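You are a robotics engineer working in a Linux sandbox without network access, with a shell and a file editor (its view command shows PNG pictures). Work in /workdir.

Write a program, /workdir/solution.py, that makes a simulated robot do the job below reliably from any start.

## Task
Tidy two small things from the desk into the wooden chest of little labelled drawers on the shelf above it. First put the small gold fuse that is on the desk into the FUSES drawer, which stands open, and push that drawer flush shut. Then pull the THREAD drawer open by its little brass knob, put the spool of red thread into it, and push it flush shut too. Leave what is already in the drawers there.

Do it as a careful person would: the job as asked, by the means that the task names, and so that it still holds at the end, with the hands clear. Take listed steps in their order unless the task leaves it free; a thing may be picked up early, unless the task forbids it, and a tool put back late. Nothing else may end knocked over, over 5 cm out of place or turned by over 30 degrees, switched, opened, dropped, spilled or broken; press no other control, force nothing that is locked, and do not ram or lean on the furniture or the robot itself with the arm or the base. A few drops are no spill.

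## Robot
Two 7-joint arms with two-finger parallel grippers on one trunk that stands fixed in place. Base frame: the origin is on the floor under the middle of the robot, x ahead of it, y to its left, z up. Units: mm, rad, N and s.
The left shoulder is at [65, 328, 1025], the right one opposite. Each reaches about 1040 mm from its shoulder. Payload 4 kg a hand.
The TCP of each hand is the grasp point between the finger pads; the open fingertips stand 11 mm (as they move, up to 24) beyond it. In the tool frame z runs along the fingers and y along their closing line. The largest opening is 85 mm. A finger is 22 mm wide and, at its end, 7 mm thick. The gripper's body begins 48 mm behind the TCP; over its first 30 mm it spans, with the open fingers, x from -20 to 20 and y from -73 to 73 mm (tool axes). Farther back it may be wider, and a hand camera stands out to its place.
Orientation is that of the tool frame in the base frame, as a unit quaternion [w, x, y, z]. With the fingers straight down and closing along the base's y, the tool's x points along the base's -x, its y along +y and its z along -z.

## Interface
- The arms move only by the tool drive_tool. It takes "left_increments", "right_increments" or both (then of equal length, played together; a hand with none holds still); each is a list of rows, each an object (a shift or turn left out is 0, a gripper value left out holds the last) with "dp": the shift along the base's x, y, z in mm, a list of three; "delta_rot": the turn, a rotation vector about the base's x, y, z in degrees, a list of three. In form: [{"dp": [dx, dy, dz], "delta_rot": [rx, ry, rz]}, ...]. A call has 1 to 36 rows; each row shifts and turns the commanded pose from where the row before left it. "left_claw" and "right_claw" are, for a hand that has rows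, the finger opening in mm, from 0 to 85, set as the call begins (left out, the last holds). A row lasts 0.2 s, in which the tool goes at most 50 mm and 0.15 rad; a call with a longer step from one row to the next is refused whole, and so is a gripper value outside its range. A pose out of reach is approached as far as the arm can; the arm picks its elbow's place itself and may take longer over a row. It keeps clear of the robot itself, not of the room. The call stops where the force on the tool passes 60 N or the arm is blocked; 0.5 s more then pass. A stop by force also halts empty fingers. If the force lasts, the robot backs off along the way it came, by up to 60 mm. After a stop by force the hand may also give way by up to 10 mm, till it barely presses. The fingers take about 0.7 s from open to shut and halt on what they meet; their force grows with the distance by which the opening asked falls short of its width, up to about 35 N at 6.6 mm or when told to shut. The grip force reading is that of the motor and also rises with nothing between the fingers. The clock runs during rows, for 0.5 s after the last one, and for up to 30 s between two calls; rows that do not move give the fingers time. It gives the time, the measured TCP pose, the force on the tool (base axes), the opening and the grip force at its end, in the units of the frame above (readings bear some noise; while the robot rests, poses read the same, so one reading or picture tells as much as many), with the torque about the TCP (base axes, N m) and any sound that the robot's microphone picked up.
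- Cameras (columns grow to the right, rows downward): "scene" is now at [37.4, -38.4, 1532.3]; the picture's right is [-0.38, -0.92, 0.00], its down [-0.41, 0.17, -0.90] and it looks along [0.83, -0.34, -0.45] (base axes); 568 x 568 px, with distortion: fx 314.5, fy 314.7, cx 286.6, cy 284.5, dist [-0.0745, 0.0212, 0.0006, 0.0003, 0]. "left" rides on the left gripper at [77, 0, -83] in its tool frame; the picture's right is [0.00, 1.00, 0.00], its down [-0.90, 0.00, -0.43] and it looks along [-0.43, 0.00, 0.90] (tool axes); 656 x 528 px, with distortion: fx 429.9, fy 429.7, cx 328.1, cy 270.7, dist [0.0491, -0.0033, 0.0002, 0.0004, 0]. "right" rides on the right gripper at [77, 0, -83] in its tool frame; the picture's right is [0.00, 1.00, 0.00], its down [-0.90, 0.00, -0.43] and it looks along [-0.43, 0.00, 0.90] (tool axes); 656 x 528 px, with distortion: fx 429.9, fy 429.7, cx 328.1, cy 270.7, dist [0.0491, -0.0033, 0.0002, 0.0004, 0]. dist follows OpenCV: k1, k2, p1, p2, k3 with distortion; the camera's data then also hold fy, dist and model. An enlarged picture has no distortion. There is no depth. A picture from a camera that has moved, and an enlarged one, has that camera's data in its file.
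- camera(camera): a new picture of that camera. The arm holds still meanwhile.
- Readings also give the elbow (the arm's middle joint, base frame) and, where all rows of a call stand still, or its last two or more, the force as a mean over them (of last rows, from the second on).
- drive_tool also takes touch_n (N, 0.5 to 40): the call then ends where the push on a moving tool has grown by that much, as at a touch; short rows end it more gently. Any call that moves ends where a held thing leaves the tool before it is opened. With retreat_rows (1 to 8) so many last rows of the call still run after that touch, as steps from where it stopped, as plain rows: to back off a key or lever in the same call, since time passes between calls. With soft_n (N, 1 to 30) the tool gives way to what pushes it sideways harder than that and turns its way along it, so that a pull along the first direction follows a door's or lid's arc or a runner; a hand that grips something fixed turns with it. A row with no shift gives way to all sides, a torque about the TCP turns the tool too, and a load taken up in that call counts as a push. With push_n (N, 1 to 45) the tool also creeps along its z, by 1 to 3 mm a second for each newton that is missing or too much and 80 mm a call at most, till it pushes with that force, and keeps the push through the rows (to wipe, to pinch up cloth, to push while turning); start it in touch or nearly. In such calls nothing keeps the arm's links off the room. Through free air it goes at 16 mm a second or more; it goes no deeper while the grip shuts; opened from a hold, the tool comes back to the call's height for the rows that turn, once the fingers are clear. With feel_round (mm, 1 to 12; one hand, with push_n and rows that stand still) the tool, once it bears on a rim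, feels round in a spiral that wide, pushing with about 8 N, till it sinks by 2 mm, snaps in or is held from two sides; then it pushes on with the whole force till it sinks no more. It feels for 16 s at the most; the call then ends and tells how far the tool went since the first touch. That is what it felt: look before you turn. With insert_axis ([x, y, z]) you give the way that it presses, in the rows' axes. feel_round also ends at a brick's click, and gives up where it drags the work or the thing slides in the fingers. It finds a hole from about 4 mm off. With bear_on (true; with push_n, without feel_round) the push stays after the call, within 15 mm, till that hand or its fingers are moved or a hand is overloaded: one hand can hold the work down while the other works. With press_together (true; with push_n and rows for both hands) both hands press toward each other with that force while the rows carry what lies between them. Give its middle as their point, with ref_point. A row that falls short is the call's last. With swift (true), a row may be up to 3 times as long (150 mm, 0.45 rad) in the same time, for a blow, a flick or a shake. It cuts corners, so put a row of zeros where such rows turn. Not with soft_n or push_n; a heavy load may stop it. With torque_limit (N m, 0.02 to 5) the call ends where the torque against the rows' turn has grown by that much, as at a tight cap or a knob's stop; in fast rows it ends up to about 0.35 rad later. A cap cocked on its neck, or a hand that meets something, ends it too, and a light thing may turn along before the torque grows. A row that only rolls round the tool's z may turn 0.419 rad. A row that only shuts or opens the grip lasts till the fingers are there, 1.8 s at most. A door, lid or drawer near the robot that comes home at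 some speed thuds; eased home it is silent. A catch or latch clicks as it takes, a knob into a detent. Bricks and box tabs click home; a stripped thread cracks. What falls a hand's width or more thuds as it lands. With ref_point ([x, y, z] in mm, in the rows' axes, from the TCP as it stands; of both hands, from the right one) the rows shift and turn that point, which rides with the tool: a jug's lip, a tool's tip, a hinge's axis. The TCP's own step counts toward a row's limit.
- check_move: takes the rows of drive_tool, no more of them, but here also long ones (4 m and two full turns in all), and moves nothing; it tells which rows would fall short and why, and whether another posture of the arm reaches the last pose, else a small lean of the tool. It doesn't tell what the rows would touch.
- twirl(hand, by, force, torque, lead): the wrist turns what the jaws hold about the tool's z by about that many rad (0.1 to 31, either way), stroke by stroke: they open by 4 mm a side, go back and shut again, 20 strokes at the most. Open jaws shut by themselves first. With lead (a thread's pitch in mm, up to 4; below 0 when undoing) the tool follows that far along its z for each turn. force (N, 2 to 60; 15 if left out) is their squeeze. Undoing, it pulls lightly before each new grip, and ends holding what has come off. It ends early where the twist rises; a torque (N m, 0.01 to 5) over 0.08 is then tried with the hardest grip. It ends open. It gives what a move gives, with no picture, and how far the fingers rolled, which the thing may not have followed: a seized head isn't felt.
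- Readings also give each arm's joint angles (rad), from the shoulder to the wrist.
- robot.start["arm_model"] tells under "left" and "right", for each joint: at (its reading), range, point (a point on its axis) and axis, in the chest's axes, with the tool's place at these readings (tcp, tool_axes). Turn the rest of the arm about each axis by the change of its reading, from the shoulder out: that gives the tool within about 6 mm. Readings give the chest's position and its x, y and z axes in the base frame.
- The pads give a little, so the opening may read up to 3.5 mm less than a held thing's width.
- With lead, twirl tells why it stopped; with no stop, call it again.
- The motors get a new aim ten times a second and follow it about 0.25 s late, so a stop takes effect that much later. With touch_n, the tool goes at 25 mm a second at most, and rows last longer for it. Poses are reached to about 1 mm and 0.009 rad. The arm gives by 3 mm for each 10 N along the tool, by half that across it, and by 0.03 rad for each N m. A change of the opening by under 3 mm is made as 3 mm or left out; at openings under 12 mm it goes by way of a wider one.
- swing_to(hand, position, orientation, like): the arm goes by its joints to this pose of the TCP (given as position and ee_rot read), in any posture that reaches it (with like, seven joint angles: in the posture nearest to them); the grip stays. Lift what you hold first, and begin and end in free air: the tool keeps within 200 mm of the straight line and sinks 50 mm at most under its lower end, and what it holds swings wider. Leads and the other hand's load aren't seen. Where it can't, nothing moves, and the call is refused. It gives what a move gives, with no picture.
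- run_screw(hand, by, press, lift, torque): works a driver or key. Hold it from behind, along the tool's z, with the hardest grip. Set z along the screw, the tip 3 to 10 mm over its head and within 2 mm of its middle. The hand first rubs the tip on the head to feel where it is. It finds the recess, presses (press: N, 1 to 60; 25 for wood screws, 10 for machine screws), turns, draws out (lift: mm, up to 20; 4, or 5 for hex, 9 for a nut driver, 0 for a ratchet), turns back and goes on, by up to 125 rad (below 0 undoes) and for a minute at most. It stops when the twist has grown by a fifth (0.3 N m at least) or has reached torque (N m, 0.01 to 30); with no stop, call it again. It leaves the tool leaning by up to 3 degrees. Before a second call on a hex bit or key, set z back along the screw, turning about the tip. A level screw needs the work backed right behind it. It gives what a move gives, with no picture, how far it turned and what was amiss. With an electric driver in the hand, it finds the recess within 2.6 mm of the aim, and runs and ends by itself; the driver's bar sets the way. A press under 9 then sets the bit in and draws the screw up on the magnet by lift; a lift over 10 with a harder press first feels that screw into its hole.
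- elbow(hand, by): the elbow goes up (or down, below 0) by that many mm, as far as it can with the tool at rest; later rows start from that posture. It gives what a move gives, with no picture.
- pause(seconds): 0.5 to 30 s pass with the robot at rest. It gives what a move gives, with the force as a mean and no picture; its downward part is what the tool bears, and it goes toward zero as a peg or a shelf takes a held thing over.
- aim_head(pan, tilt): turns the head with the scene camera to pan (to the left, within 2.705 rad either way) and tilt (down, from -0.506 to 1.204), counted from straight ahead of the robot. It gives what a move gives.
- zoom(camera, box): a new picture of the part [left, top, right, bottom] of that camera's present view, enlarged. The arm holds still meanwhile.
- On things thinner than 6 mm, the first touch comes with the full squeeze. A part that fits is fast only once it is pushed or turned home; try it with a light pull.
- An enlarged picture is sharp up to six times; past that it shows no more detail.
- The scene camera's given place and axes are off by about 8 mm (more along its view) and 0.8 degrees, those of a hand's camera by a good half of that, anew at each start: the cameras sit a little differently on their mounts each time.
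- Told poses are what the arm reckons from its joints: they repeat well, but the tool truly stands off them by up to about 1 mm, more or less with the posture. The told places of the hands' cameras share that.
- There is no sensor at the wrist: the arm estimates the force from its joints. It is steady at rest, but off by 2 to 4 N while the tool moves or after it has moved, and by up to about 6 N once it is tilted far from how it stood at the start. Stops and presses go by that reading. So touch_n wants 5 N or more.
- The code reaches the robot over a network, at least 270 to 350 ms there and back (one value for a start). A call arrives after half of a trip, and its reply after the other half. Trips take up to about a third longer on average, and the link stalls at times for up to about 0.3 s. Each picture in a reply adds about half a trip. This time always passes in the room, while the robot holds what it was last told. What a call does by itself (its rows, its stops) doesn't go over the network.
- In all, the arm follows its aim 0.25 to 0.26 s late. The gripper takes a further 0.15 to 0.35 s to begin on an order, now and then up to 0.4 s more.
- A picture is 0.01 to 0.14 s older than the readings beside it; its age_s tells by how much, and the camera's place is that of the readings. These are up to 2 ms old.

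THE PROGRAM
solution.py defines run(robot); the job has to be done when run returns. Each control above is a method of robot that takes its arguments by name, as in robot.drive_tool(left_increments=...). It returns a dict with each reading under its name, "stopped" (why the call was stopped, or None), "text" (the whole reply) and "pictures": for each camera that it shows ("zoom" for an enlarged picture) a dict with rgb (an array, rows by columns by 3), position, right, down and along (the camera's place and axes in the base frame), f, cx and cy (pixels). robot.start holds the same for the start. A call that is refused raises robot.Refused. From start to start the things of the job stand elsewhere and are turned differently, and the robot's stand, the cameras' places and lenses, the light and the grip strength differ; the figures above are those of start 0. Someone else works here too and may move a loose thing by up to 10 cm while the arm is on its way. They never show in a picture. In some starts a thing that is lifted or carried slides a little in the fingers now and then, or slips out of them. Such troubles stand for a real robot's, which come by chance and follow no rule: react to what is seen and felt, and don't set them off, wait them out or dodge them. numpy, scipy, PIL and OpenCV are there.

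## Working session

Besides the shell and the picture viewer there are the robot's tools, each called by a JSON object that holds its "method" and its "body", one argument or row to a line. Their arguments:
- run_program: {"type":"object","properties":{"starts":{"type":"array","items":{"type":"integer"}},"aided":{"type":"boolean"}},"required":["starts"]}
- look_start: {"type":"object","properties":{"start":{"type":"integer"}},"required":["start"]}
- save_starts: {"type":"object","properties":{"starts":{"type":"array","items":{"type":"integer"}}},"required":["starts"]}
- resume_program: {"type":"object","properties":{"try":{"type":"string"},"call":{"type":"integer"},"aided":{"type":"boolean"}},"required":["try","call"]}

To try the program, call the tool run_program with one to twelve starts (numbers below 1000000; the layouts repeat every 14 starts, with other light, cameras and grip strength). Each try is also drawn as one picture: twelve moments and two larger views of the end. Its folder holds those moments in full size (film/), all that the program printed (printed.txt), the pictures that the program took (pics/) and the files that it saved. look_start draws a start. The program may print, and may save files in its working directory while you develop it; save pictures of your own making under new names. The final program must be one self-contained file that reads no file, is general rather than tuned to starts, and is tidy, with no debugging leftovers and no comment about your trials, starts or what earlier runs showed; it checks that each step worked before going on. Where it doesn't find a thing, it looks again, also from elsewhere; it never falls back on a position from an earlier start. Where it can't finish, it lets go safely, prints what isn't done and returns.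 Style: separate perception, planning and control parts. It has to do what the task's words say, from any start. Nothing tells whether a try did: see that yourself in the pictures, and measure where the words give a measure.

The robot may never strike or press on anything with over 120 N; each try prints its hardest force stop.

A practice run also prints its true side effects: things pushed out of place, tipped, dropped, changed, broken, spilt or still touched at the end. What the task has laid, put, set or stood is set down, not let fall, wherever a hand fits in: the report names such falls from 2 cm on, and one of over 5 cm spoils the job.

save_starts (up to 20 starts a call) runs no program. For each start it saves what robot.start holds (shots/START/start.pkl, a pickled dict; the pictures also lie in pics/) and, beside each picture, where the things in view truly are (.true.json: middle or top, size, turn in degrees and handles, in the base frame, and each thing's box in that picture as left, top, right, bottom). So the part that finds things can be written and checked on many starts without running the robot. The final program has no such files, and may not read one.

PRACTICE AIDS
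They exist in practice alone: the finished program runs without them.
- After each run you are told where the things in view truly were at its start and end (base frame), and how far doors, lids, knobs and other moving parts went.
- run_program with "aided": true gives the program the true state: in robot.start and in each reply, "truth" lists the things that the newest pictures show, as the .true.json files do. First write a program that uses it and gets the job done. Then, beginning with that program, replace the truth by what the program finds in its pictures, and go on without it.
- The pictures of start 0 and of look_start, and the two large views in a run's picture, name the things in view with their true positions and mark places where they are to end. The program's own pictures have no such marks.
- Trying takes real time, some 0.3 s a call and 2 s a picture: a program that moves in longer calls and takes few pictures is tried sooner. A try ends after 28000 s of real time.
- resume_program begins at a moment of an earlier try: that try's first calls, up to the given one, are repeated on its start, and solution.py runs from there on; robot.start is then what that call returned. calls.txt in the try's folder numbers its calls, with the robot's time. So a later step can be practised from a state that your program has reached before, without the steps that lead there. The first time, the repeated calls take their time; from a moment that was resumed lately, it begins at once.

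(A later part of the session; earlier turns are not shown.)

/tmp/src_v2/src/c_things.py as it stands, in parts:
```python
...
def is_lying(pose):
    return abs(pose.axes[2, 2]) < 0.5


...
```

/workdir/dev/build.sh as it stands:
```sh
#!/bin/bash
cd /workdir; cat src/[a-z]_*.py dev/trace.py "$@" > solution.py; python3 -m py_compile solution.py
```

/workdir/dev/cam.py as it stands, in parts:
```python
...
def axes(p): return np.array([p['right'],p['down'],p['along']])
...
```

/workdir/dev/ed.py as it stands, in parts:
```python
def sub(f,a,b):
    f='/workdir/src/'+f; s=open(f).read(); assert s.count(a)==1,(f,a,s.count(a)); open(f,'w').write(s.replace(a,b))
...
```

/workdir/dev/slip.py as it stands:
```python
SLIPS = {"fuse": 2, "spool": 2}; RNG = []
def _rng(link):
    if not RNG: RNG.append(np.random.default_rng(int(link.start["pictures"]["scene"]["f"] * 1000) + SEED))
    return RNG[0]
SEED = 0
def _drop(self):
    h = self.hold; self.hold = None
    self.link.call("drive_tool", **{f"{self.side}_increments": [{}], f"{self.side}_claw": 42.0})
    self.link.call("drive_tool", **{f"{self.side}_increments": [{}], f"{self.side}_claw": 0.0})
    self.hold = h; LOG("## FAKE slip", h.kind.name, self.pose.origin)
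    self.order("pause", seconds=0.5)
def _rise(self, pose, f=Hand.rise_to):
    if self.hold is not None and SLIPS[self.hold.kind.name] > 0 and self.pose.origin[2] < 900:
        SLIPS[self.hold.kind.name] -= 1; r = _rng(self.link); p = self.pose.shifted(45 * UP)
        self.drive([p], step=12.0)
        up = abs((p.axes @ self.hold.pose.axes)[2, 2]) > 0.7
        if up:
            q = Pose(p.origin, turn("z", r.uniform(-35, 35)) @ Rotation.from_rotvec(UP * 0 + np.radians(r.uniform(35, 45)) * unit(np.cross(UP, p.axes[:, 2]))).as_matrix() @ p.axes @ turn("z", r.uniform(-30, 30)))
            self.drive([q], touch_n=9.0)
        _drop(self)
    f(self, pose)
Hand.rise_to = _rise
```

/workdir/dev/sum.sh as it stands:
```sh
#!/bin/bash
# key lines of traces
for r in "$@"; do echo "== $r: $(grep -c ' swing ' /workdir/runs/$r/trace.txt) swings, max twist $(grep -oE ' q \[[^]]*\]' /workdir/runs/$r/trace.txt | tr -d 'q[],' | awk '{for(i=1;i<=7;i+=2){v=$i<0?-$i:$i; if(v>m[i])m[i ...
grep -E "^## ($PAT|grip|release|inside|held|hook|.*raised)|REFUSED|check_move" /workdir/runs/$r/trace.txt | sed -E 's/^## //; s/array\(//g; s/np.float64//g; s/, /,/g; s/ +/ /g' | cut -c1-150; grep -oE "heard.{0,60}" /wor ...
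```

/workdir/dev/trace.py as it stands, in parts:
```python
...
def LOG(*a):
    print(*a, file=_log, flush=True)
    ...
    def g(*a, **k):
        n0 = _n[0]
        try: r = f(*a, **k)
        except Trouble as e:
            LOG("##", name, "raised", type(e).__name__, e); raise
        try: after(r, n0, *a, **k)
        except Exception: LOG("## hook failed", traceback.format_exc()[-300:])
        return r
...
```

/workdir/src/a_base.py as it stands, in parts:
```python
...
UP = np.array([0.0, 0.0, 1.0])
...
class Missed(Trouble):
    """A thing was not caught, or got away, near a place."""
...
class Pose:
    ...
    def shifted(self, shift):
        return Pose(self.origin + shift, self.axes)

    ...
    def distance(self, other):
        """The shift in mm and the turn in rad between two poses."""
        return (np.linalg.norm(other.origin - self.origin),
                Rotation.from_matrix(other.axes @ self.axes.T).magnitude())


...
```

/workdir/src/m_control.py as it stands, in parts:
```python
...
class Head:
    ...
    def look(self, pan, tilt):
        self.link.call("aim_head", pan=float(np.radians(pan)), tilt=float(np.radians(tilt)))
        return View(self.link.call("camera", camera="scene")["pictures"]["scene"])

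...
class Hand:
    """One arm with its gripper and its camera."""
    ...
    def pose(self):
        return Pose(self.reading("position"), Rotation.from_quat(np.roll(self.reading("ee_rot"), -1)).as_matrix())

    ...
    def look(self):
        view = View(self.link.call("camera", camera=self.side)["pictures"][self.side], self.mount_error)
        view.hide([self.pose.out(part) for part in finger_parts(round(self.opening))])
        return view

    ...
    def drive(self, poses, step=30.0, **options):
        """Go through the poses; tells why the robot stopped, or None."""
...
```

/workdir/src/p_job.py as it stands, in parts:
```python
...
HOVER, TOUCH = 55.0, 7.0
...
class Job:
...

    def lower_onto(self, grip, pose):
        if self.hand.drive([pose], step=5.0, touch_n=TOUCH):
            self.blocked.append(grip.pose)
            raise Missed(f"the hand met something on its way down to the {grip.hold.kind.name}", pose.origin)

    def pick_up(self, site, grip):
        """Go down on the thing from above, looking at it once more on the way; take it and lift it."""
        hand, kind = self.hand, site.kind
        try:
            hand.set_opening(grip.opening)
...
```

{"method": "run_program", "body": {
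  "starts": [112,109,111],
  "aided": true
}}

```text
start 112: the program ran to its end; ended at 363 s after 137 calls; force stops 0; side effects: none; picture: runs/029_start112/film.png
truly, at the start (base frame, mm): plug fuse middle [671.0, -138.0, 774.0], turned 132.0 degrees; fuses drawer middle [875.0, -459.0, 1261.0], slid to 110.0 (shut 0.0, open 115.0); thread drawer middle [879.0, -611.0, 1261.0], slid to 0.0 (shut 0.0, open 115.0); thread spool middle [750.0, -272.0, 782.0], turned -157.0 degrees; brooch middle [453.0, -438.0, 766.0], turned -135.0 degrees; reading glasses middle [552.0, -339.0, 769.0], turned -135.0 degrees; Monday evening lid middle [480.0, -582.0, 784.0], turned to -0.0 degrees (shut 0.0, open 125.0); Tuesday evening lid middle [462.0, -600.0, 784.0], turned to -0.0 degrees (shut 0.0, open 125.0)
truly, at the end (base frame, mm): fuses drawer middle [953.0, -537.0, 1261.0], slid to -0.0 (shut 0.0, open 115.0); thread drawer middle [879.0, -611.0, 1261.0], slid to -0.0 (shut 0.0, open 115.0); Wednesday evening lid middle [443.0, -619.0, 784.0], turned to -0.0 degrees (shut 0.0, open 125.0); Tuesday evening lid middle [462.0, -600.0, 784.0], turned to -0.0 degrees (shut 0.0, open 125.0); Thursday evening lid middle [425.0, -637.0, 784.0], turned to -0.0 degrees (shut 0.0, open 125.0); Monday evening lid middle [480.0, -582.0, 784.0], turned to -0.0 degrees (shut 0.0, open 125.0); rechargeable battery middle [295.0, -596.0, 766.0], turned -135.0 degrees; Friday evening lid middle [407.0, -656.0, 784.0], turned to -0.0 degrees (shut 0.0, open 125.0); Saturday evening lid middle [388.0, -674.0, 784.0], turned to -0.0 degrees (shut 0.0, open 125.0); brooch middle [453.0, -438.0, 766.0], turned -135.0 degrees; evening pill box middle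 [426.0, -638.0, 771.0], turned -135.0 degrees; Sunday evening lid middle [370.0, -692.0, 784.0], turned to -0.0 degrees (shut 0.0, open 125.0); rechargeable battery middle [263.0, -628.0, 766.0], turned -135.0 degrees; rechargeable battery middle [231.0, -659.0, 766.0], turned -135.0 degrees; ultrasonic cleaner clean key middle [624.0, -519.0, 793.0], slid to -0.0 (shut 0.0, open 4.0); clock winding crank middle [569.0, -786.0, 1295.0], turned to 0.0 degrees (shut 0.0, open 360.0)
truly, parts that move: fuses drawer slides from 0 (shut) to 115 (open) mm: 110 at the start, -0 to 110.2 on the way, -0 at the end; thread drawer slides from 0 (shut) to 115 (open) mm: 0 at the start, 0 to 108.8 on the way, -0 at the end; Monday evening lid turns from 0 (shut) to 125 (open) degrees: -0 at the start, -0 to -0 on the way, -0 at the end; Tuesday evening lid turns from 0 (shut) to 125 (open) degrees: -0 at the start, -0 to -0 on the way, -0 at the end; Wednesday evening lid turns from 0 (shut) to 125 (open) degrees: -0 at the start, -0 to -0 on the way, -0 at the end; Thursday evening lid turns from 0 (shut) to 125 (open) degrees: -0 at the start, -0 to -0 on the way, -0 at the end; Friday evening lid turns from 0 (shut) to 125 (open) degrees: -0 at the start, -0 to -0 on the way, -0 at the end; Saturday evening lid turns from 0 (shut) to 125 (open) degrees: -0 at the start, -0 to -0 on the way, -0 at the end
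The fuse and the spool are in their drawers, and both drawers are shut.

start 109: the program ran to its end; ended at 449 s after 157 calls; force stops 0; side effects: none; picture: runs/029_start109/film.png
truly, at the start (base frame, mm): plug fuse middle [686.0, 132.0, 774.0], turned 57.0 degrees; fuses drawer middle [894.0, -156.0, 1261.0], slid to 110.0 (shut 0.0, open 115.0); thread drawer middle [1004.0, -261.0, 1261.0], slid to 0.0 (shut 0.0, open 115.0); thread spool middle [672.0, -106.0, 782.0], turned -4.0 degrees; reading glasses middle [580.0, -300.0, 769.0], turned -90.0 degrees; pill cup middle [600.0, 270.0, 780.0], turned -90.0 degrees; plant mister trigger middle [743.0, 464.0, 964.0], turned to -0.0 degrees (shut 0.0, open 24.0); brooch middle [580.0, -440.0, 766.0], turned -90.0 degrees; plant mister middle [712.0, 476.0, 908.0], turned 70.0 degrees
truly, at the end (base frame, mm): plug fuse middle [992.0, -165.0, 1253.0], turned 26.0 degrees; fuses drawer middle [1004.0, -156.0, 1261.0], slid to -0.0 (shut 0.0, open 115.0); thread drawer middle [1004.0, -261.0, 1261.0], slid to -0.0 (shut 0.0, open 115.0); thread spool middle [980.0, -278.0, 1261.0], turned -31.0 degrees; brooch middle [580.0, -440.0, 766.0], turned -90.0 degrees; plant mister middle [712.0, 476.0, 908.0], turned 70.0 degrees; plant mister trigger middle [743.0, 464.0, 964.0], turned to -0.0 degrees (shut 0.0, open 24.0); rechargeable battery middle [580.0, -663.0, 766.0], turned -90.0 degrees; rechargeable battery middle [580.0, -708.0, 766.0], turned -90.0 degrees; reading glasses middle [580.0, -300.0, 769.0], turned -90.0 degrees
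truly, parts that move: fuses drawer slides from 0 (shut) to 115 (open) mm: 110 at the start, -0 to 110 on the way, -0 at the end; thread drawer slides from 0 (shut) to 115 (open) mm: 0 at the start, 0 to 108.5 on the way, -0 at the end; plant mister trigger turns from 0 (shut) to 24 (open) degrees: -0 at the start, -0 to -0 on the way, -0 at the end; magnets drawer slides from 0 (shut) to 115 (open) mm: 0 at the start, 0 to 0 on the way, 0 at the end; chalk drawer slides from 0 (shut) to 115 (open) mm: 0 at the start, 0 to 0 on the way, 0 at the end; rings drawer slides from 0 (shut) to 115 (open) mm: 0 at the start, 0 to 0 on the way, 0 at the end; spares drawer slides from 0 (shut) to 115 (open) mm: 0 at the start, 0 to 0 on the way, 0 at the end; beads drawer slides from 0 (shut) to 115 (open) mm: 0 at the start, 0 to 0 on the way, 0 at the end
The fuse and the spool are in their drawers, and both drawers are shut.

start 111: the program ran to its end; ended at 460 s after 162 calls; force stops 0; side effects: none; picture: runs/029_start111/film.png
truly, at the start (base frame, mm): plug fuse middle [769.0, 462.0, 774.0], turned -61.0 degrees; fuses drawer middle [894.0, 244.0, 1261.0], slid to 110.0 (shut 0.0, open 115.0); thread drawer middle [1004.0, 139.0, 1261.0], slid to 0.0 (shut 0.0, open 115.0); thread spool middle [714.0, 315.0, 782.0], turned -5.0 degrees; rechargeable battery middle [580.0, -353.0, 766.0], turned -90.0 degrees; rechargeable battery middle [580.0, -308.0, 766.0], turned -90.0 degrees; rechargeable battery middle [580.0, -263.0, 766.0], turned -90.0 degrees; right hearing aid middle [596.0, 321.0, 765.0], turned -90.0 degrees; left hearing aid middle [596.0, 401.0, 765.0], turned -90.0 degrees; shopping list middle [580.0, -480.0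, 761.0], its own corners [[506.0, -436.0, 760.0], [515.0, -536.0, 761.0], [654.0, -524.0, 760.0], [645.0, -424.0, 760.0]], 100% lying open
truly, at the end (base frame, mm): fuses drawer middle [1004.0, 244.0, 1261.0], slid to -0.0 (shut 0.0, open 115.0); thread drawer middle [1004.0, 139.0, 1261.0], slid to 0.0 (shut 0.0, open 115.0); thread spool middle [982.0, 121.0, 1261.0], turned -49.0 degrees; paid stamp middle [560.0, -620.0, 794.0], turned -90.0 degrees; shopping list middle [580.0, -480.0, 761.0], its own corners [[506.0, -436.0, 760.0], [515.0, -536.0, 761.0], [654.0, -524.0, 760.0], [645.0, -424.0, 760.0]], 100% lying open; left hearing aid middle [596.0, 401.0, 765.0], turned -90.0 degrees; pill cup middle [600.0, 670.0, 780.0], turned -90.0 degrees; rechargeable battery middle [580.0, -353.0, 766.0], turned -90.0 degrees; rechargeable battery middle [580.0, -308.0, 766.0], turned -90.0 degrees; receipt pad middle [580.0, -730.0, 764.0], turned -90.0 degrees; right hearing aid middle [596.0, 321.0, 765.0], turned -90.0 degrees
truly, parts that move: fuses drawer slides from 0 (shut) to 115 (open) mm: 110 at the start, -0 to 110 on the way, -0 at the end; thread drawer slides from 0 (shut) to 115 (open) mm: 0 at the start, 0 to 108.7 on the way, 0 at the end; chalk drawer slides from 0 (shut) to 115 (open) mm: 0 at the start, 0 to 0 on the way, 0 at the end; spares drawer slides from 0 (shut) to 115 (open) mm: 0 at the start, 0 to 0 on the way, 0 at the end; magnets drawer slides from 0 (shut) to 115 (open) mm: 0 at the start, 0 to 0 on the way, 0 at the end; rings drawer slides from 0 (shut) to 115 (open) mm: 0 at the start, 0 to 0 on the way, 0 at the end; dice drawer slides from 0 (shut) to 115 (open) mm: 0 at the start, 0 to 0 on the way, 0 at the end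; thimbles drawer slides from 0 (shut) to 115 (open) mm: 0 at the start, 0 to 0 on the way, 0 at the end
The fuse and the spool are in their drawers, and both drawers are shut.
```

```bash
cd /workdir && PAT='survey|fit 1' dev/sum.sh 029_start112 029_start109 029_start111; grep -n -B7 -A5 "## release fuse" runs/029_start111/trace.txt | cut -c1-170
```

```text
== 029_start112: 40 swings, max twist 1.0 1.2 2.1 2.5
inside FUSES []
inside changed 0
survey fuse [ 674.3 -130.7 750. ] z 754.5 ('free',1.0,1.0,'err',[ 2.4, 3.9,-5.5]))
grip fuse head 62 pitch 30 / 30.0 op 37 clear 16.3 cost 0 True
fit 1 [ 671.3 -135.1 768.5] 0.87 [ 0.3 2.9 -5.5]
release fuse at [39.7 7.8 -0. ] fall 35.8 pitch 30 yaw 30
inside FUSES [('plug f',[39.0,4.0,-39.0],0)]
inside changed 537
inside THREAD [('thread',[42.0,12.0,-31.0],0),('thread',[97.0,-13.0,-31.0],0)]
inside changed 0
survey spool [ 752.9 -267.2 754.5] z 759.75 ('free',1.0,1.0,'err',[ 1. , 3.8,-0.2]))
grip spool head 14 pitch 37 / 33.0 op 46 clear 13.6 cost 8 True
fit 1 [ 750.1 -269.6 781.8] 0.96 [ 0.1 2.4 -0.2]
release spool at [ 54.4 -18.2 5.8] fall 33.4 pitch 36 yaw 36
inside THREAD [('thread',[60.0,-12.0,-31.0],0),('thread',[42.0,12.0,-31.0],0),('thread',[97.0,-13.0,-31.0],0)]
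inside changed 1124
heard: thud
heard: thud
== 029_start109: 52 swings, max twist 1.2 1.0 2 2.2
inside FUSES []
inside changed 0
survey fuse [692. 135.5 750. ] z 759.75 ('free',1.0,1.0,'err',[ 0.4, 0.4,-0.2]))
grip fuse head 36 pitch 28 / 24.0 op 37 clear 12.2 cost 3 True
fit 1 [686. 132.2 773.8] 0.84 [-0. 0.2 -0.2]
release fuse at [57.6 -8.6 -0.9] fall 34.1 pitch 24 yaw 0
inside FUSES [('plug f',[64.0,-9.0,-36.0],0)]
inside changed 583
inside THREAD [('thread',[38.0,12.0,-28.0],0),('thread',[93.0,-12.0,-28.0],0)]
inside changed 0
survey spool [ 672.4 -105.4 759.8] z 760.25 ('free',1.0,1.0,'err',[0.1,0.4,0.2]))
grip spool head 20 pitch 24 / 24.0 op 46 clear 15.3 cost 0 True
fit 1 [ 672.1 -105.7 782.2] 0.91 [0.1 0.3 0.2]
release spool at [ 54. -20.2 7.2] fall 35.1 pitch 24 yaw 6
inside THREAD [('thread',[53.0,-17.0,-28.0],0),('thread',[37.0,12.0,-28.0],0),('thread',[92.0,-12.0,-28.0],0)]
inside changed 972
heard: thud
== 029_start111: 59 swings, max twist 1.2 1.0 2.7 2.1
inside FUSES []
inside changed 0
survey fuse [776.2 464.8 750. ] z 760.0 ('free',1.0,1.0,'err',[0.2,0.1,0. ]))
grip fuse head 11 pitch 31 / 27.0 op 37 clear 18.3 cost 1 True
fit 1 [769.4 462.1 774. ] 0.84 [0.4 0.1 0. ]
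release fuse at [57.7 7.2 -3. ] fall 32.2 pitch 27 yaw 0
inside FUSES [('plug f',[128.0,-22.0,-37.0],100)]
inside changed 757
inside THREAD [('thread',[37.0,12.0,-28.0],0),('thread',[92.0,-12.0,-28.0],0)]
inside changed 0
survey spool [714.3 315.5 760. ] z 759.75 ('free',0.77,1.0,'err',[ 0.4, 0.3,-0.2]))
grip spool head 23 pitch 22 / 18.0 op 46 clear 11.3 cost 10 True
fit 1 [714.1 315.3 781.8] 0.89 [ 0.1 0.3 -0.2]
release spool at [ 53.8 -19.8 7.7] fall 35.3 pitch 21 yaw -12
inside THREAD [('thread',[55.0,-18.0,-28.0],0),('thread',[37.0,12.0,-28.0],0),('thread',[92.0,-12.0,-28.0],0)]
inside changed 1018
heard: thud
heard: thud
76-63 drive l 16  t 186.4 [754.0, 459.2, 987.1] F [-1.3, -2.7, -2.0] op 21.6 q [-0.2, 0.6, 0.0, 1.8, 0.0, -0.3, -0.0] elz 1378  
77-## pick_up done; cpu 18
78-64 swing l 0  t 191.1 [724.9, 303.1, 1263.6] F [-0.1, -2.1, -1.1] op 21.6 q [0.1, 0.2, 0.1, 1.5, 0.3, 0.4, -0.3] elz 1438  dq 0.71 off 0.05 dt 4.7
79-65 swing l 0  t 192.8 [716.1, 251.0, 1355.6] F [-0.5, -2.6, -0.5] op 21.6 q [0.2, 0.2, 0.0, 1.2, 0.3, 0.7, -0.3] elz 1438  dq 0.28 off 0.02 dt 1.7
80-67 drive l 10  t 195.9 [858.3, 251.4, 1356.8] F [-1.1, -1.8, -1.0] op 21.6 q [0.1, 0.6, -0.0, 0.6, 0.2, 0.9, -0.2] elz 1372  
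81-68 drive l 35 {'touch_n': 7.0} t 204.0 [858.5, 251.2, 1307.5] F [0.8, -2.2, 2.7] op 21.6 q [0.2, 0.6, 0.0, 0.8, 0.2, 0.7, -0.2] elz 1383 stopped in row 35 (left hand):
82-69 pause {'seconds': 0.5}
83:## release fuse at [57.7  7.2 -3. ] fall 32.2 pitch 27 yaw 0
84-70 drive l 1 {'left_claw': 27.0} t 206.7 [858.5, 251.3, 1307.6] F [0.3, -2.8, 0.0] op 27.6 q [0.1, 0.6, 0.0, 0.8, 0.2, 0.7, -0.2] elz 1382  
85-71 drive l 5  t 208.5 [858.4, 251.1, 1355.3] F [0.8, -2.7, -2.2] op 27.6 q [0.1, 0.6, -0.0, 0.5, 0.2, 0.9, -0.2] elz 1370  
86-72 drive l 10  t 211.2 [716.2, 251.0, 1356.7] F [0.5, -2.3, 0.4] op 27.6 q [0.2, 0.2, 0.0, 1.2, 0.3, 0.7, -0.3] elz 1438  
87-## put_in done; cpu 20
88-73 drive l 1 {'left_claw': 85.0} t 213.4 [716.2, 251.0, 1357.0] F [-0.2, -2.0, 0.7] op 84.9 q [0.2, 0.2, 0.0, 1.2, 0.3, 0.7, -0.3] elz 1438  
```

```bash
cd /workdir && grep -h -B3 "thud" runs/029_start1{12,11}/trace.txt | cut -c1-110 | sed 's/q \[.*//' ; grep -c thud runs/029*/trace.txt; grep "## cal" runs/029*/trace.txt
```

```text
64 drive r 1 {'touch_n': 14.0} t 173.3 [761.8, -344.8, 1264.1] F [-0.7, 0.7, 0.0] op 0.0 
65 drive r 1  t 174.4 [773.4, -356.6, 1264.2] F [-0.4, 0.3, 0.0] op 0.0 
66 drive r 23 {'touch_n': 12.0} t 179.9 [850.1, -433.1, 1264.6] F [-3.6, 3.0, -0.2] op 0.0 
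67 drive r 36 {'touch_n': 12.0} t 187.9 [860.7, -443.7, 1264.8] F [-8.8, 7.6, -0.5] op 0.0 
--
129 drive r 5 {'touch_n': 14.0} t 336.4 [687.1, -420.0, 1263.7] F [0.0, -0.3, -1.9] op 0.0 
130 drive r 1  t 337.4 [699.4, -432.5, 1264.5] F [-1.3, -0.3, -0.3] op 0.0 
131 drive r 23 {'touch_n': 12.0} t 342.9 [776.5, -509.1, 1265.3] F [-4.6, 4.5, 0.2] op 0.0 
132 drive r 34 {'touch_n': 12.0} t 350.9 [787.2, -517.2, 1264.6] F [-3.8, 2.1, -1.0] op 0.0 
--
81 swing l 0  t 229.3 [736.2, 244.2, 1261.4] F [-0.3, -3.4, -0.4] op 0.0 
82 drive l 1  t 230.2 [753.7, 243.7, 1262.1] F [-1.9, -2.9, -0.4] op 0.0 
83 drive l 23 {'touch_n': 12.0} t 235.6 [862.3, 243.5, 1261.5] F [-6.5, -2.6, -0.4] op 0.0 
84 drive l 35 {'touch_n': 12.0} t 243.2 [873.7, 244.0, 1261.6] F [-4.3, -3.8, -1.3] op 0.0 
--
154 swing l 0  t 435.5 [737.4, 139.1, 1261.3] F [-0.1, -3.5, 0.1] op 0.0 
155 drive l 1  t 436.5 [755.6, 139.0, 1261.7] F [-0.9, -3.7, -1.1] op 0.0 
156 drive l 22 {'touch_n': 12.0} t 441.7 [862.5, 139.1, 1262.0] F [-4.6, -3.5, -0.9] op 0.0 
157 drive l 35 {'touch_n': 12.0} t 448.9 [873.7, 138.9, 1262.4] F [-2.7, -3.4, -0.4] op 0.0 
runs/029_start109/trace.txt:1
runs/029_start111/trace.txt:2
runs/029_start112/trace.txt:2
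runs/029_start109/trace.txt:## cal right [ 1.1 -0.4 -0. ] 0.02 [-1.43, 2.3, -1.27, 0.18, 0.21, -0.18]
runs/029_start111/trace.txt:## cal left [ 1.5  0.  -0. ] -0.03 [3.2, 0.26, -1.72, -0.12, -0.19, 0.26]
runs/029_start112/trace.txt:## cal right [ 4.9 -0.2 -2.7] 0.15 [-3.87, 0.41, -8.1, 0.23, -0.08, -0.05]
```

```bash
cd /workdir && python3 - <<'EOF'
import sys
sys.path.insert(0,'dev')
from ed import *
sub('p_job.py','''    def lower_onto(self, grip, pose):
        if self.hand.drive([pose], step=5.0, touch_n=TOUCH):
            self.blocked.append(grip.pose)
            raise Missed(f"the hand met something on its way down to the {grip.hold.kind.name}", pose.origin)
''','''    def lower_onto(self, grip, pose):
        """Go down to a pose; a touch just short of it is taken for the desk's, and eased off."""
        hand = self.hand
        if hand.drive([pose], step=5.0, touch_n=TOUCH):
            if hand.pose.distance(pose)[0] > 6.0:
                self.blocked.append(grip.pose)
                raise Missed(f"the hand met something on its way down to the {grip.hold.kind.name}", pose.origin)
            hand.drive([hand.pose.shifted(3.0 * UP)])
''')
EOF
cat > dev/ends.py <<'EOF'
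SLIPS.update(fuse=1, spool=1)
_STAGE = {"fuse": 0, "spool": 0}; _pg = plan_grips; _pu = Job.pick_up
def plan_grips(arm, chest, desk, kind, thing, *a):
    def ok(g):
        ends = abs(g.hold.pose.axes[1, 2]) > 0.7
        if not is_lying(thing) or _STAGE[kind.name] > 1: return True
        return ends if _STAGE[kind.name] == 0 else abs(g.pose.axes[2, 1]) > 0.2
    return (g for g in _pg(arm, chest, desk, kind, thing, *a) if ok(g))
def _pu2(self, site, grip):
    LOG("## grip more: ytilt", round(np.degrees(np.arcsin(grip.pose.axes[2, 1]))), "skew", round(np.degrees(np.arccos(min(1, abs(grip.pose.axes[:, 1] @ site.thing.axes[:, 2]))))), "bite", round(grip.hold.bite, 1))
    try: _pu(self, site, grip); LOG("## grip held with", self.hand.opening)
    finally: _STAGE[site.kind.name] += is_lying(site.thing)
Job.pick_up = _pu2
EOF
dev/build.sh dev/slip.py dev/ends.py && echo ok
```

```text
ok
```

{"method": "run_program", "body": {
  "starts": [116,122,126],
  "aided": true
}}

```text
start 116: the program ran to its end; ended at 847 s after 283 calls; force stops 0; side effects: none; picture: runs/030_start116/film.png
truly, at the start (base frame, mm): plug fuse middle [575.0, 494.0, 774.0], turned 111.0 degrees; fuses drawer middle [894.0, 244.0, 1261.0], slid to 110.0 (shut 0.0, open 115.0); thread drawer middle [1004.0, 139.0, 1261.0], slid to 0.0 (shut 0.0, open 115.0); thread spool middle [672.0, 289.0, 782.0], turned 169.0 degrees; rechargeable battery middle [580.0, -353.0, 766.0], turned -90.0 degrees; rechargeable battery middle [580.0, -308.0, 766.0], turned -90.0 degrees; rechargeable battery middle [580.0, -263.0, 766.0], turned -90.0 degrees; right hearing aid middle [596.0, 321.0, 765.0], turned -90.0 degrees; left hearing aid middle [596.0, 401.0, 765.0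], turned -90.0 degrees; shopping list middle [580.0, -480.0, 761.0], its own corners [[506.0, -436.0, 760.0], [515.0, -536.0, 761.0], [654.0, -524.0, 760.0], [645.0, -424.0, 760.0]], 100% lying open
truly, at the end (base frame, mm): fuses drawer middle [1004.0, 244.0, 1261.0], slid to -0.0 (shut 0.0, open 115.0); thread drawer middle [1004.0, 139.0, 1261.0], slid to -0.0 (shut 0.0, open 115.0); thread spool middle [983.0, 118.0, 1261.0], turned -59.0 degrees; paid stamp middle [560.0, -620.0, 794.0], turned -90.0 degrees; shopping list middle [580.0, -480.0, 761.0], its own corners [[506.0, -436.0, 760.0], [515.0, -536.0, 761.0], [654.0, -524.0, 760.0], [645.0, -424.0, 760.0]], 100% lying open; left hearing aid middle [596.0, 401.0, 765.0], turned -90.0 degrees; rechargeable battery middle [580.0, -353.0, 766.0], turned -90.0 degrees; pill cup middle [600.0, 670.0, 780.0], turned -90.0 degrees; rechargeable battery middle [580.0, -308.0, 766.0], turned -90.0 degrees; right hearing aid middle [596.0, 321.0, 765.0], turned -90.0 degrees; receipt pad middle [580.0, -730.0, 764.0], turned -90.0 degrees
truly, parts that move: fuses drawer slides from 0 (shut) to 115 (open) mm: 110 at the start, -0 to 110.1 on the way, -0 at the end; thread drawer slides from 0 (shut) to 115 (open) mm: 0 at the start, 0 to 108 on the way, -0 at the end; chalk drawer slides from 0 (shut) to 115 (open) mm: 0 at the start, 0 to 0 on the way, 0 at the end; magnets drawer slides from 0 (shut) to 115 (open) mm: 0 at the start, 0 to 0 on the way, 0 at the end; spares drawer slides from 0 (shut) to 115 (open) mm: 0 at the start, 0 to 0 on the way, 0 at the end; rings drawer slides from 0 (shut) to 115 (open) mm: 0 at the start, 0 to 0 on the way, 0 at the end; dice drawer slides from 0 (shut) to 115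 (open) mm: 0 at the start, 0 to 0 on the way, 0 at the end; beads drawer slides from 0 (shut) to 115 (open) mm: 0 at the start, 0 to 0 on the way, 0 at the end
Trying again: the fuse slipped from the fingers.
Trying again: the spool slipped from the fingers.
The fuse and the spool are in their drawers, and both drawers are shut.

start 122: the program ran to its end; ended at 826 s after 292 calls; force stops 0; side effects: none; picture: runs/030_start122/film.png
truly, at the start (base frame, mm): plug fuse middle [671.0, 37.0, 774.0], turned -146.0 degrees; fuses drawer middle [894.0, -56.0, 1261.0], slid to 110.0 (shut 0.0, open 115.0); thread drawer middle [1004.0, -161.0, 1261.0], slid to 0.0 (shut 0.0, open 115.0); thread spool middle [657.0, -95.0, 782.0], turned 131.0 degrees; pill cup middle [600.0, 370.0, 780.0], turned -90.0 degrees; brooch middle [580.0, -340.0, 766.0], turned -90.0 degrees; reading glasses middle [580.0, -200.0, 769.0], turned -90.0 degrees
truly, at the end (base frame, mm): plug fuse middle [954.0, -73.0, 1252.0], turned -75.0 degrees; fuses drawer middle [1004.0, -56.0, 1261.0], slid to -0.0 (shut 0.0, open 115.0); thread drawer middle [1004.0, -161.0, 1261.0], slid to -0.0 (shut 0.0, open 115.0); thread spool middle [975.0, -178.0, 1261.0], turned -56.0 degrees; rechargeable battery middle [580.0, -563.0, 766.0], turned -90.0 degrees; rechargeable battery middle [580.0, -608.0, 766.0], turned -90.0 degrees; plant mister middle [712.0, 576.0, 908.0], turned 70.0 degrees; plant mister trigger middle [743.0, 564.0, 964.0], turned to -0.0 degrees (shut 0.0, open 24.0); rechargeable battery middle [580.0, -653.0, 766.0], turned -90.0 degrees; pill cup middle [600.0, 370.0, 780.0], turned -90.0 degrees; brooch middle [580.0, -340.0, 766.0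], turned -90.0 degrees
truly, parts that move: fuses drawer slides from 0 (shut) to 115 (open) mm: 110 at the start, -0 to 110 on the way, -0 at the end; thread drawer slides from 0 (shut) to 115 (open) mm: 0 at the start, 0 to 108.8 on the way, -0 at the end; plant mister trigger turns from 0 (shut) to 24 (open) degrees: -0 at the start, -0 to -0 on the way, -0 at the end; magnets drawer slides from 0 (shut) to 115 (open) mm: 0 at the start, 0 to 0 on the way, 0 at the end; chalk drawer slides from 0 (shut) to 115 (open) mm: 0 at the start, 0 to 0 on the way, 0 at the end; rings drawer slides from 0 (shut) to 115 (open) mm: 0 at the start, 0 to 0 on the way, 0 at the end; spares drawer slides from 0 (shut) to 115 (open) mm: 0 at the start, 0 to 0 on the way, 0 at the end; beads drawer slides from 0 (shut) to 115 (open) mm: 0 at the start, 0 to 0 on the way, 0 at the end
Trying again: the fuse slipped from the fingers.
Trying again: the spool slipped from the fingers.
The fuse and the spool are in their drawers, and both drawers are shut.

start 126: the program ran to its end; ended at 694 s after 263 calls; force stops 0; side effects: none; picture: runs/030_start126/film.png
truly, at the start (base frame, mm): plug fuse middle [671.0, -138.0, 774.0], turned 132.0 degrees; fuses drawer middle [875.0, -459.0, 1261.0], slid to 110.0 (shut 0.0, open 115.0); thread drawer middle [879.0, -611.0, 1261.0], slid to 0.0 (shut 0.0, open 115.0); thread spool middle [750.0, -272.0, 782.0], turned -157.0 degrees; brooch middle [453.0, -438.0, 766.0], turned -135.0 degrees; reading glasses middle [552.0, -339.0, 769.0], turned -135.0 degrees; Monday evening lid middle [480.0, -582.0, 784.0], turned to -0.0 degrees (shut 0.0, open 125.0); Tuesday evening lid middle [462.0, -600.0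, 784.0], turned to -0.0 degrees (shut 0.0, open 125.0)
truly, at the end (base frame, mm): fuses drawer middle [953.0, -537.0, 1261.0], slid to -0.0 (shut 0.0, open 115.0); thread drawer middle [879.0, -611.0, 1261.0], slid to -0.0 (shut 0.0, open 115.0); Tuesday evening lid middle [462.0, -600.0, 784.0], turned to -0.0 degrees (shut 0.0, open 125.0); Wednesday evening lid middle [443.0, -619.0, 784.0], turned to -0.0 degrees (shut 0.0, open 125.0); Monday evening lid middle [480.0, -582.0, 784.0], turned to -0.0 degrees (shut 0.0, open 125.0); Thursday evening lid middle [425.0, -637.0, 784.0], turned to -0.0 degrees (shut 0.0, open 125.0); rechargeable battery middle [295.0, -596.0, 766.0], turned -135.0 degrees; Friday evening lid middle [407.0, -656.0, 784.0], turned to -0.0 degrees (shut 0.0, open 125.0); Saturday evening lid middle [388.0, -674.0, 784.0], turned to -0.0 degrees (shut 0.0, open 125.0); brooch middle [453.0, -438.0, 766.0], turned -135.0 degrees; evening pill box middle [426.0, -638.0, 771.0], turned -135.0 degrees; Sunday evening lid middle [370.0, -692.0, 784.0], turned to -0.0 degrees (shut 0.0, open 125.0); rechargeable battery middle [263.0, -628.0, 766.0], turned -135.0 degrees; ultrasonic cleaner clean key middle [624.0, -519.0, 793.0], slid to -0.0 (shut 0.0, open 4.0); clock winding crank middle [569.0, -786.0, 1295.0], turned to 0.0 degrees (shut 0.0, open 360.0); reading glasses middle [552.0, -339.0, 769.0], turned -135.0 degrees
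truly, parts that move: fuses drawer slides from 0 (shut) to 115 (open) mm: 110 at the start, -0 to 110 on the way, -0 at the end; thread drawer slides from 0 (shut) to 115 (open) mm: 0 at the start, 0 to 108.4 on the way, -0 at the end; Monday evening lid turns from 0 (shut) to 125 (open) degrees: -0 at the start, -0 to -0 on the way, -0 at the end; Tuesday evening lid turns from 0 (shut) to 125 (open) degrees: -0 at the start, -0 to -0 on the way, -0 at the end; Wednesday evening lid turns from 0 (shut) to 125 (open) degrees: -0 at the start, -0 to -0 on the way, -0 at the end; Thursday evening lid turns from 0 (shut) to 125 (open) degrees: -0 at the start, -0 to -0 on the way, -0 at the end; Friday evening lid turns from 0 (shut) to 125 (open) degrees: -0 at the start, -0 to -0 on the way, -0 at the end; Saturday evening lid turns from 0 (shut) to 125 (open) degrees: -0 at the start, -0 to -0 on the way, -0 at the end
Trying again: the fuse slipped from the fingers.
Trying again: the spool slipped from the fingers.
The fuse and the spool are in their drawers, and both drawers are shut.
```

```bash
cd /workdir && PAT='survey' dev/sum.sh 030_start116 030_start122 030_start126 | grep -v "inside changed\|heard"
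```

```text
== 030_start116: 99 swings, max twist 1.3 1.0 2.7 2.5
inside FUSES []
survey fuse [578.7 499. 750. ] z 759.5 ('free',1.0,1.0,'err',[ 1.3, 1.2,-0.5]))
grip fuse head -6 pitch 31 / 27.0 op 37 clear 18.3 cost 3 True
grip more: ytilt 0 skew 90 bite 4.4
pick_up raised Missed the fuse slipped from the fingers
survey fuse [561.6 496.8 759.5] z 758.0 ('free',0.76,'lying','err',[ 0.8, 1.5,-1.9]))
grip fuse head -57 pitch 85 / 27.0 op 49 clear 50.0 cost 93 False
grip more: ytilt 0 skew 12 bite 11.8
grip held with 27.9
release on desk 4.248109981087737
survey fuse [552.2 513.1 758. ] z 759.0 ('free',1.0,'lying','err',[ 0.9, 1.1,-0.9]))
grip fuse head -87 pitch 75 / 27.0 op 44 clear 27.1 cost 11 True
grip more: ytilt 14 skew 90 bite 5.5
grip held with 27.3
release fuse at [55.6 4.7 -3.9] fall 30.8 pitch 27 yaw 0
inside FUSES [('plug f',[44.0,17.0,-38.0],101)]
inside THREAD [('thread',[38.0,11.0,-29.0],0),('thread',[92.0,-13.0,-29.0],0)]
survey spool [674. 289.8 759. ] z 760.0 ('free',1.0,1.0,'err',[1.3,0.2,0. ]))
grip spool head 2 pitch 21 / 21.0 op 46 clear 13.2 cost 3 True
grip more: ytilt 0 skew 90 bite 4.7
pick_up raised Missed the spool slipped from the fingers
survey spool [656.4 288.7 760. ] z 760.5 ('free',1.0,'lying','err',[0.5,0.4,1.5]))
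grip spool head -26 pitch 85 / 21.0 op 60 clear 35.8 cost 91 False
grip more: ytilt 0 skew 0 bite 12.2
grip held with 44.1
release on desk 3.182513152794286
survey spool [548. 215.7 760.5] z 759.5 ('free',1.0,'lying','err',[1.4,0.2,0.5]))
grip spool head -163 pitch 65 / 21.0 op 46 clear 21.0 cost 17 True
grip more: ytilt -14 skew 90 bite 4.1
grip held with 28.8
release spool at [ 53.7 -20. 7.4] fall 35.3 pitch 21 yaw -18
inside THREAD [('thread',[55.0,-22.0,-29.0],180),('thread',[38.0,11.0,-29.0],0),('thread',[92.0,-13.0,-29.0],0)]
== 030_start122: 101 swings, max twist 1.4 1.4 3 2.9
inside FUSES []
survey fuse [678.6 40.5 750. ] z 760.5 ('free',1.0,1.0,'err',[0.8,0. ,0.5]))
grip fuse head 7 pitch 29 / 21.0 op 37 clear 14.2 cost 4 True
grip more: ytilt 0 skew 90 bite 4.1
pick_up raised Missed the fuse slipped from the fingers
survey fuse [656.3 35.9 760.5] z 760.25 ('free',0.82,'lying','err',[0.4,0.1,0.4]))
grip fuse head 71 pitch 85 / 21.0 op 49 clear 17.8 cost 91 False
grip more: ytilt 0 skew 12 bite 8.2
grip held with 28.4
release on desk 0.4161393989921862
survey fuse [555.9 -59.9 760.2] z 760.0 ('free',1.0,'lying','err',[0.6,0.2,0.1]))
grip fuse head 66 pitch 76 / 21.0 op 44 clear 15.3 cost 11 True
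grip more: ytilt -14 skew 90 bite 7.3
grip held with 27.2
release fuse at [55.8 -4.6 2.4] fall 37.0 pitch 18 yaw 6
inside FUSES [('plug f',[25.0,-17.0,-37.0],101)]
inside THREAD [('thread',[36.0,12.0,-28.0],0),('thread',[91.0,-12.0,-28.0],0)]
survey spool [657.9 -94.4 760. ] z 760.5 ('free',1.0,1.0,'err',[0.7,0.1,0.5]))
grip spool head -15 pitch 22 / 18.0 op 46 clear 11.3 cost 10 True
grip more: ytilt 0 skew 90 bite 4.9
pick_up raised Missed the spool slipped from the fingers
survey spool [641. -91.6 760.5] z 759.75 ('free',1.0,'lying','err',[1. ,0.4,0.8]))
grip spool head 16 pitch 85 / 18.0 op 60 clear 50.0 cost 90 False
grip more: ytilt 0 skew 0 bite 12.2
grip held with 43.9
release on desk -0.08994888212862406
survey spool [557. -73.6 759.8] z 760.5 ('free',1.0,'lying','err',[ 0.8,-0.7, 1.5]))
grip spool head -54 pitch 67 / 18.0 op 46 clear 16.7 cost 15 True
grip more: ytilt 14 skew 90 bite 4.4
grip held with 28.8
release spool at [ 55.9 -19.5 8.9] fall 36.8 pitch 18 yaw 18
inside THREAD [('thread',[46.0,-17.0,-28.0],180),('thread',[36.0,12.0,-28.0],0),('thread',[91.0,-12.0,-28.0],0)]
== 030_start126: 89 swings, max twist 1.1 1.6 2.7 3.0
inside FUSES []
survey fuse [ 678.7 -135.8 750. ] z 759.0 ('free',1.0,1.0,'err',[ 2.8,-0.7,-1. ]))
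grip fuse head 62 pitch 30 / 30.0 op 37 clear 16.3 cost 0 True
grip more: ytilt 0 skew 90 bite 4.2
pick_up raised Missed the fuse slipped from the fingers
survey fuse [ 660.1 -143.6 759. ] z 758.5 ('free',1.0,1.0,'err',[ 2.4,-0.6,-1.5]))
grip fuse head 62 pitch 30 / 30.0 op 37 clear 16.3 cost 0 True
grip more: ytilt 0 skew 90 bite 4.2
grip held with 22.0
release fuse at [37.9 7.8 -0.4] fall 35.6 pitch 30 yaw 36
inside FUSES [('plug f',[34.0,9.0,-38.0],0)]
inside THREAD [('thread',[36.0,13.0,-30.0],0),('thread',[91.0,-11.0,-30.0],0)]
survey spool [ 753.3 -274.9 758.5] z 760.25 ('free',1.0,1.0,'err',[ 2.6,-1.7, 0.2]))
grip spool head 20 pitch 30 / 30.0 op 46 clear 18.3 cost 1 True
grip more: ytilt 0 skew 90 bite 6.5
pick_up raised Missed the spool slipped from the fingers
survey spool [ 738.8 -267.3 760.2] z 760.0 ('free',0.92,'lying','err',[1.4,0.1,1. ]))
167 check_move right hand would fall short: row 1 (row 1: joint 7 at its end (1 is at the shoulder); short by 8.0 mm and 0.07 rad; another posture of 
168 check_move right hand would fall short: row 1 (row 1: joint 7 at its end (1 is at the shoulder); short by 8.0 mm and 0.07 rad; another posture of 
170 check_move right hand would fall short: row 1 (row 1: joint 7 at its end (1 is at the shoulder); short by 9.0 mm and 0.07 rad; another posture of 
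172 check_move right hand would fall short: row 1 (row 1: joint 7 at its end (1 is at the shoulder); short by 8.0 mm and 0.07 rad; another posture of 
175 check_move right hand would fall short: row 1 (row 1: joint 7 at its end (1 is at the shoulder); short by 38.0 mm and 0.0 rad; another posture of 
grip spool head 83 pitch 70 / 30.0 op 60 clear 19.2 cost 91 False
grip more: ytilt 0 skew 0 bite 9.9
grip held with 44.5
189 swing_to REFUSED : it found no way there; nothing moved [ 615. -237. 976.] [0.1,0.5,0.0,1.5,-0.3,0.9,0.7]
190 swing_to REFUSED : it found no way there; nothing moved [ 615. -237. 976.] [0.1,0.5,0.0,1.5,-0.3,0.9,0.7]
191 swing_to REFUSED : it found no way there; nothing moved [ 581. -246. 1073.] [0.0,0.1,0.0,2.0,-0.7,0.4,1.0]
192 swing_to REFUSED : it found no way there; nothing moved [ 598. -242. 1025.] [0.0,0.3,0.0,1.8,-0.4,0.6,0.8]
194 swing_to REFUSED : it found no way there; nothing moved [ 615. -237. 976.] [0.1,0.5,0.0,1.5,-0.3,0.9,0.7]
release on desk 1.9592097017126662
206 swing_to REFUSED : it found no way there; nothing moved [ 395. -211. 987.] [-1.2,-0.9,-1.0,2.4,-1.1,0.8,0.5]
207 swing_to REFUSED : it found no way there; nothing moved [ 395. -211. 987.] [-1.2,-0.9,-1.0,2.4,-1.1,0.8,0.5]
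209 swing_to REFUSED : it found no way there; nothing moved [ 395. -211. 987.] [-1.2,-0.9,-1.0,2.4,-1.1,0.8,0.5]
211 swing_to REFUSED : it found no way there; nothing moved [ 395. -211. 987.] [-1.2,-0.9,-1.0,2.4,-1.1,0.8,0.5]
213 swing_to REFUSED : it found no way there; nothing moved [ 395. -211. 987.] [-1.2,-0.9,-1.0,2.4,-1.1,0.8,0.5]
215 swing_to REFUSED : it found no way there; nothing moved [ 395. -211. 987.] [-1.2,-0.9,-1.0,2.4,-1.1,0.8,0.5]
217 swing_to REFUSED : it found no way there; nothing moved [ 395. -211. 987.] [-1.2,-0.9,-1.0,2.4,-1.1,0.8,0.5]
219 swing_to REFUSED : it found no way there; nothing moved [ 395. -211. 987.] [-1.2,-0.9,-1.0,2.4,-1.1,0.8,0.5]
221 swing_to REFUSED : it found no way there; nothing moved [ 395. -211. 987.] [-1.2,-0.9,-1.0,2.4,-1.1,0.8,0.5]
survey spool [ 618.5 -234.6 760. ] z 757.75 ('free',1.0,'lying','err',[ 2.5,-0.1,-1.2]))
grip spool head -29 pitch 57 / 30.0 op 46 clear 30.0 cost 25 True
grip more: ytilt -14 skew 90 bite 3.2
grip held with 28.9
release spool at [ 53.5 -19.5 7.2] fall 35.1 pitch 30 yaw 54
inside THREAD [('thread',[54.0,-13.0,-30.0],0),('thread',[36.0,13.0,-30.0],0),('thread',[91.0,-11.0,-30.0],0)]
```

```bash
cd /workdir && cat > dev/held.py <<'EOF'
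def _mv(self, poses, f=Hand.move, **k):
    if self.hold is not None and poses[-1].origin[2] > 1250: self.look()
    f(self, poses, **k)
Hand.move = _mv
def _rs(self, pose, f=Hand.rise_to):
    f(self, pose)
    if self.hold is not None: self.look()
Hand.rise_to = _rs
def _so(self, opening, f=Hand.set_opening):
    if self.hold is not None: self.look()
    f(self, opening)
Hand.set_opening = _so
EOF
dev/build.sh dev/held.py && echo ok
```

```text
ok
```

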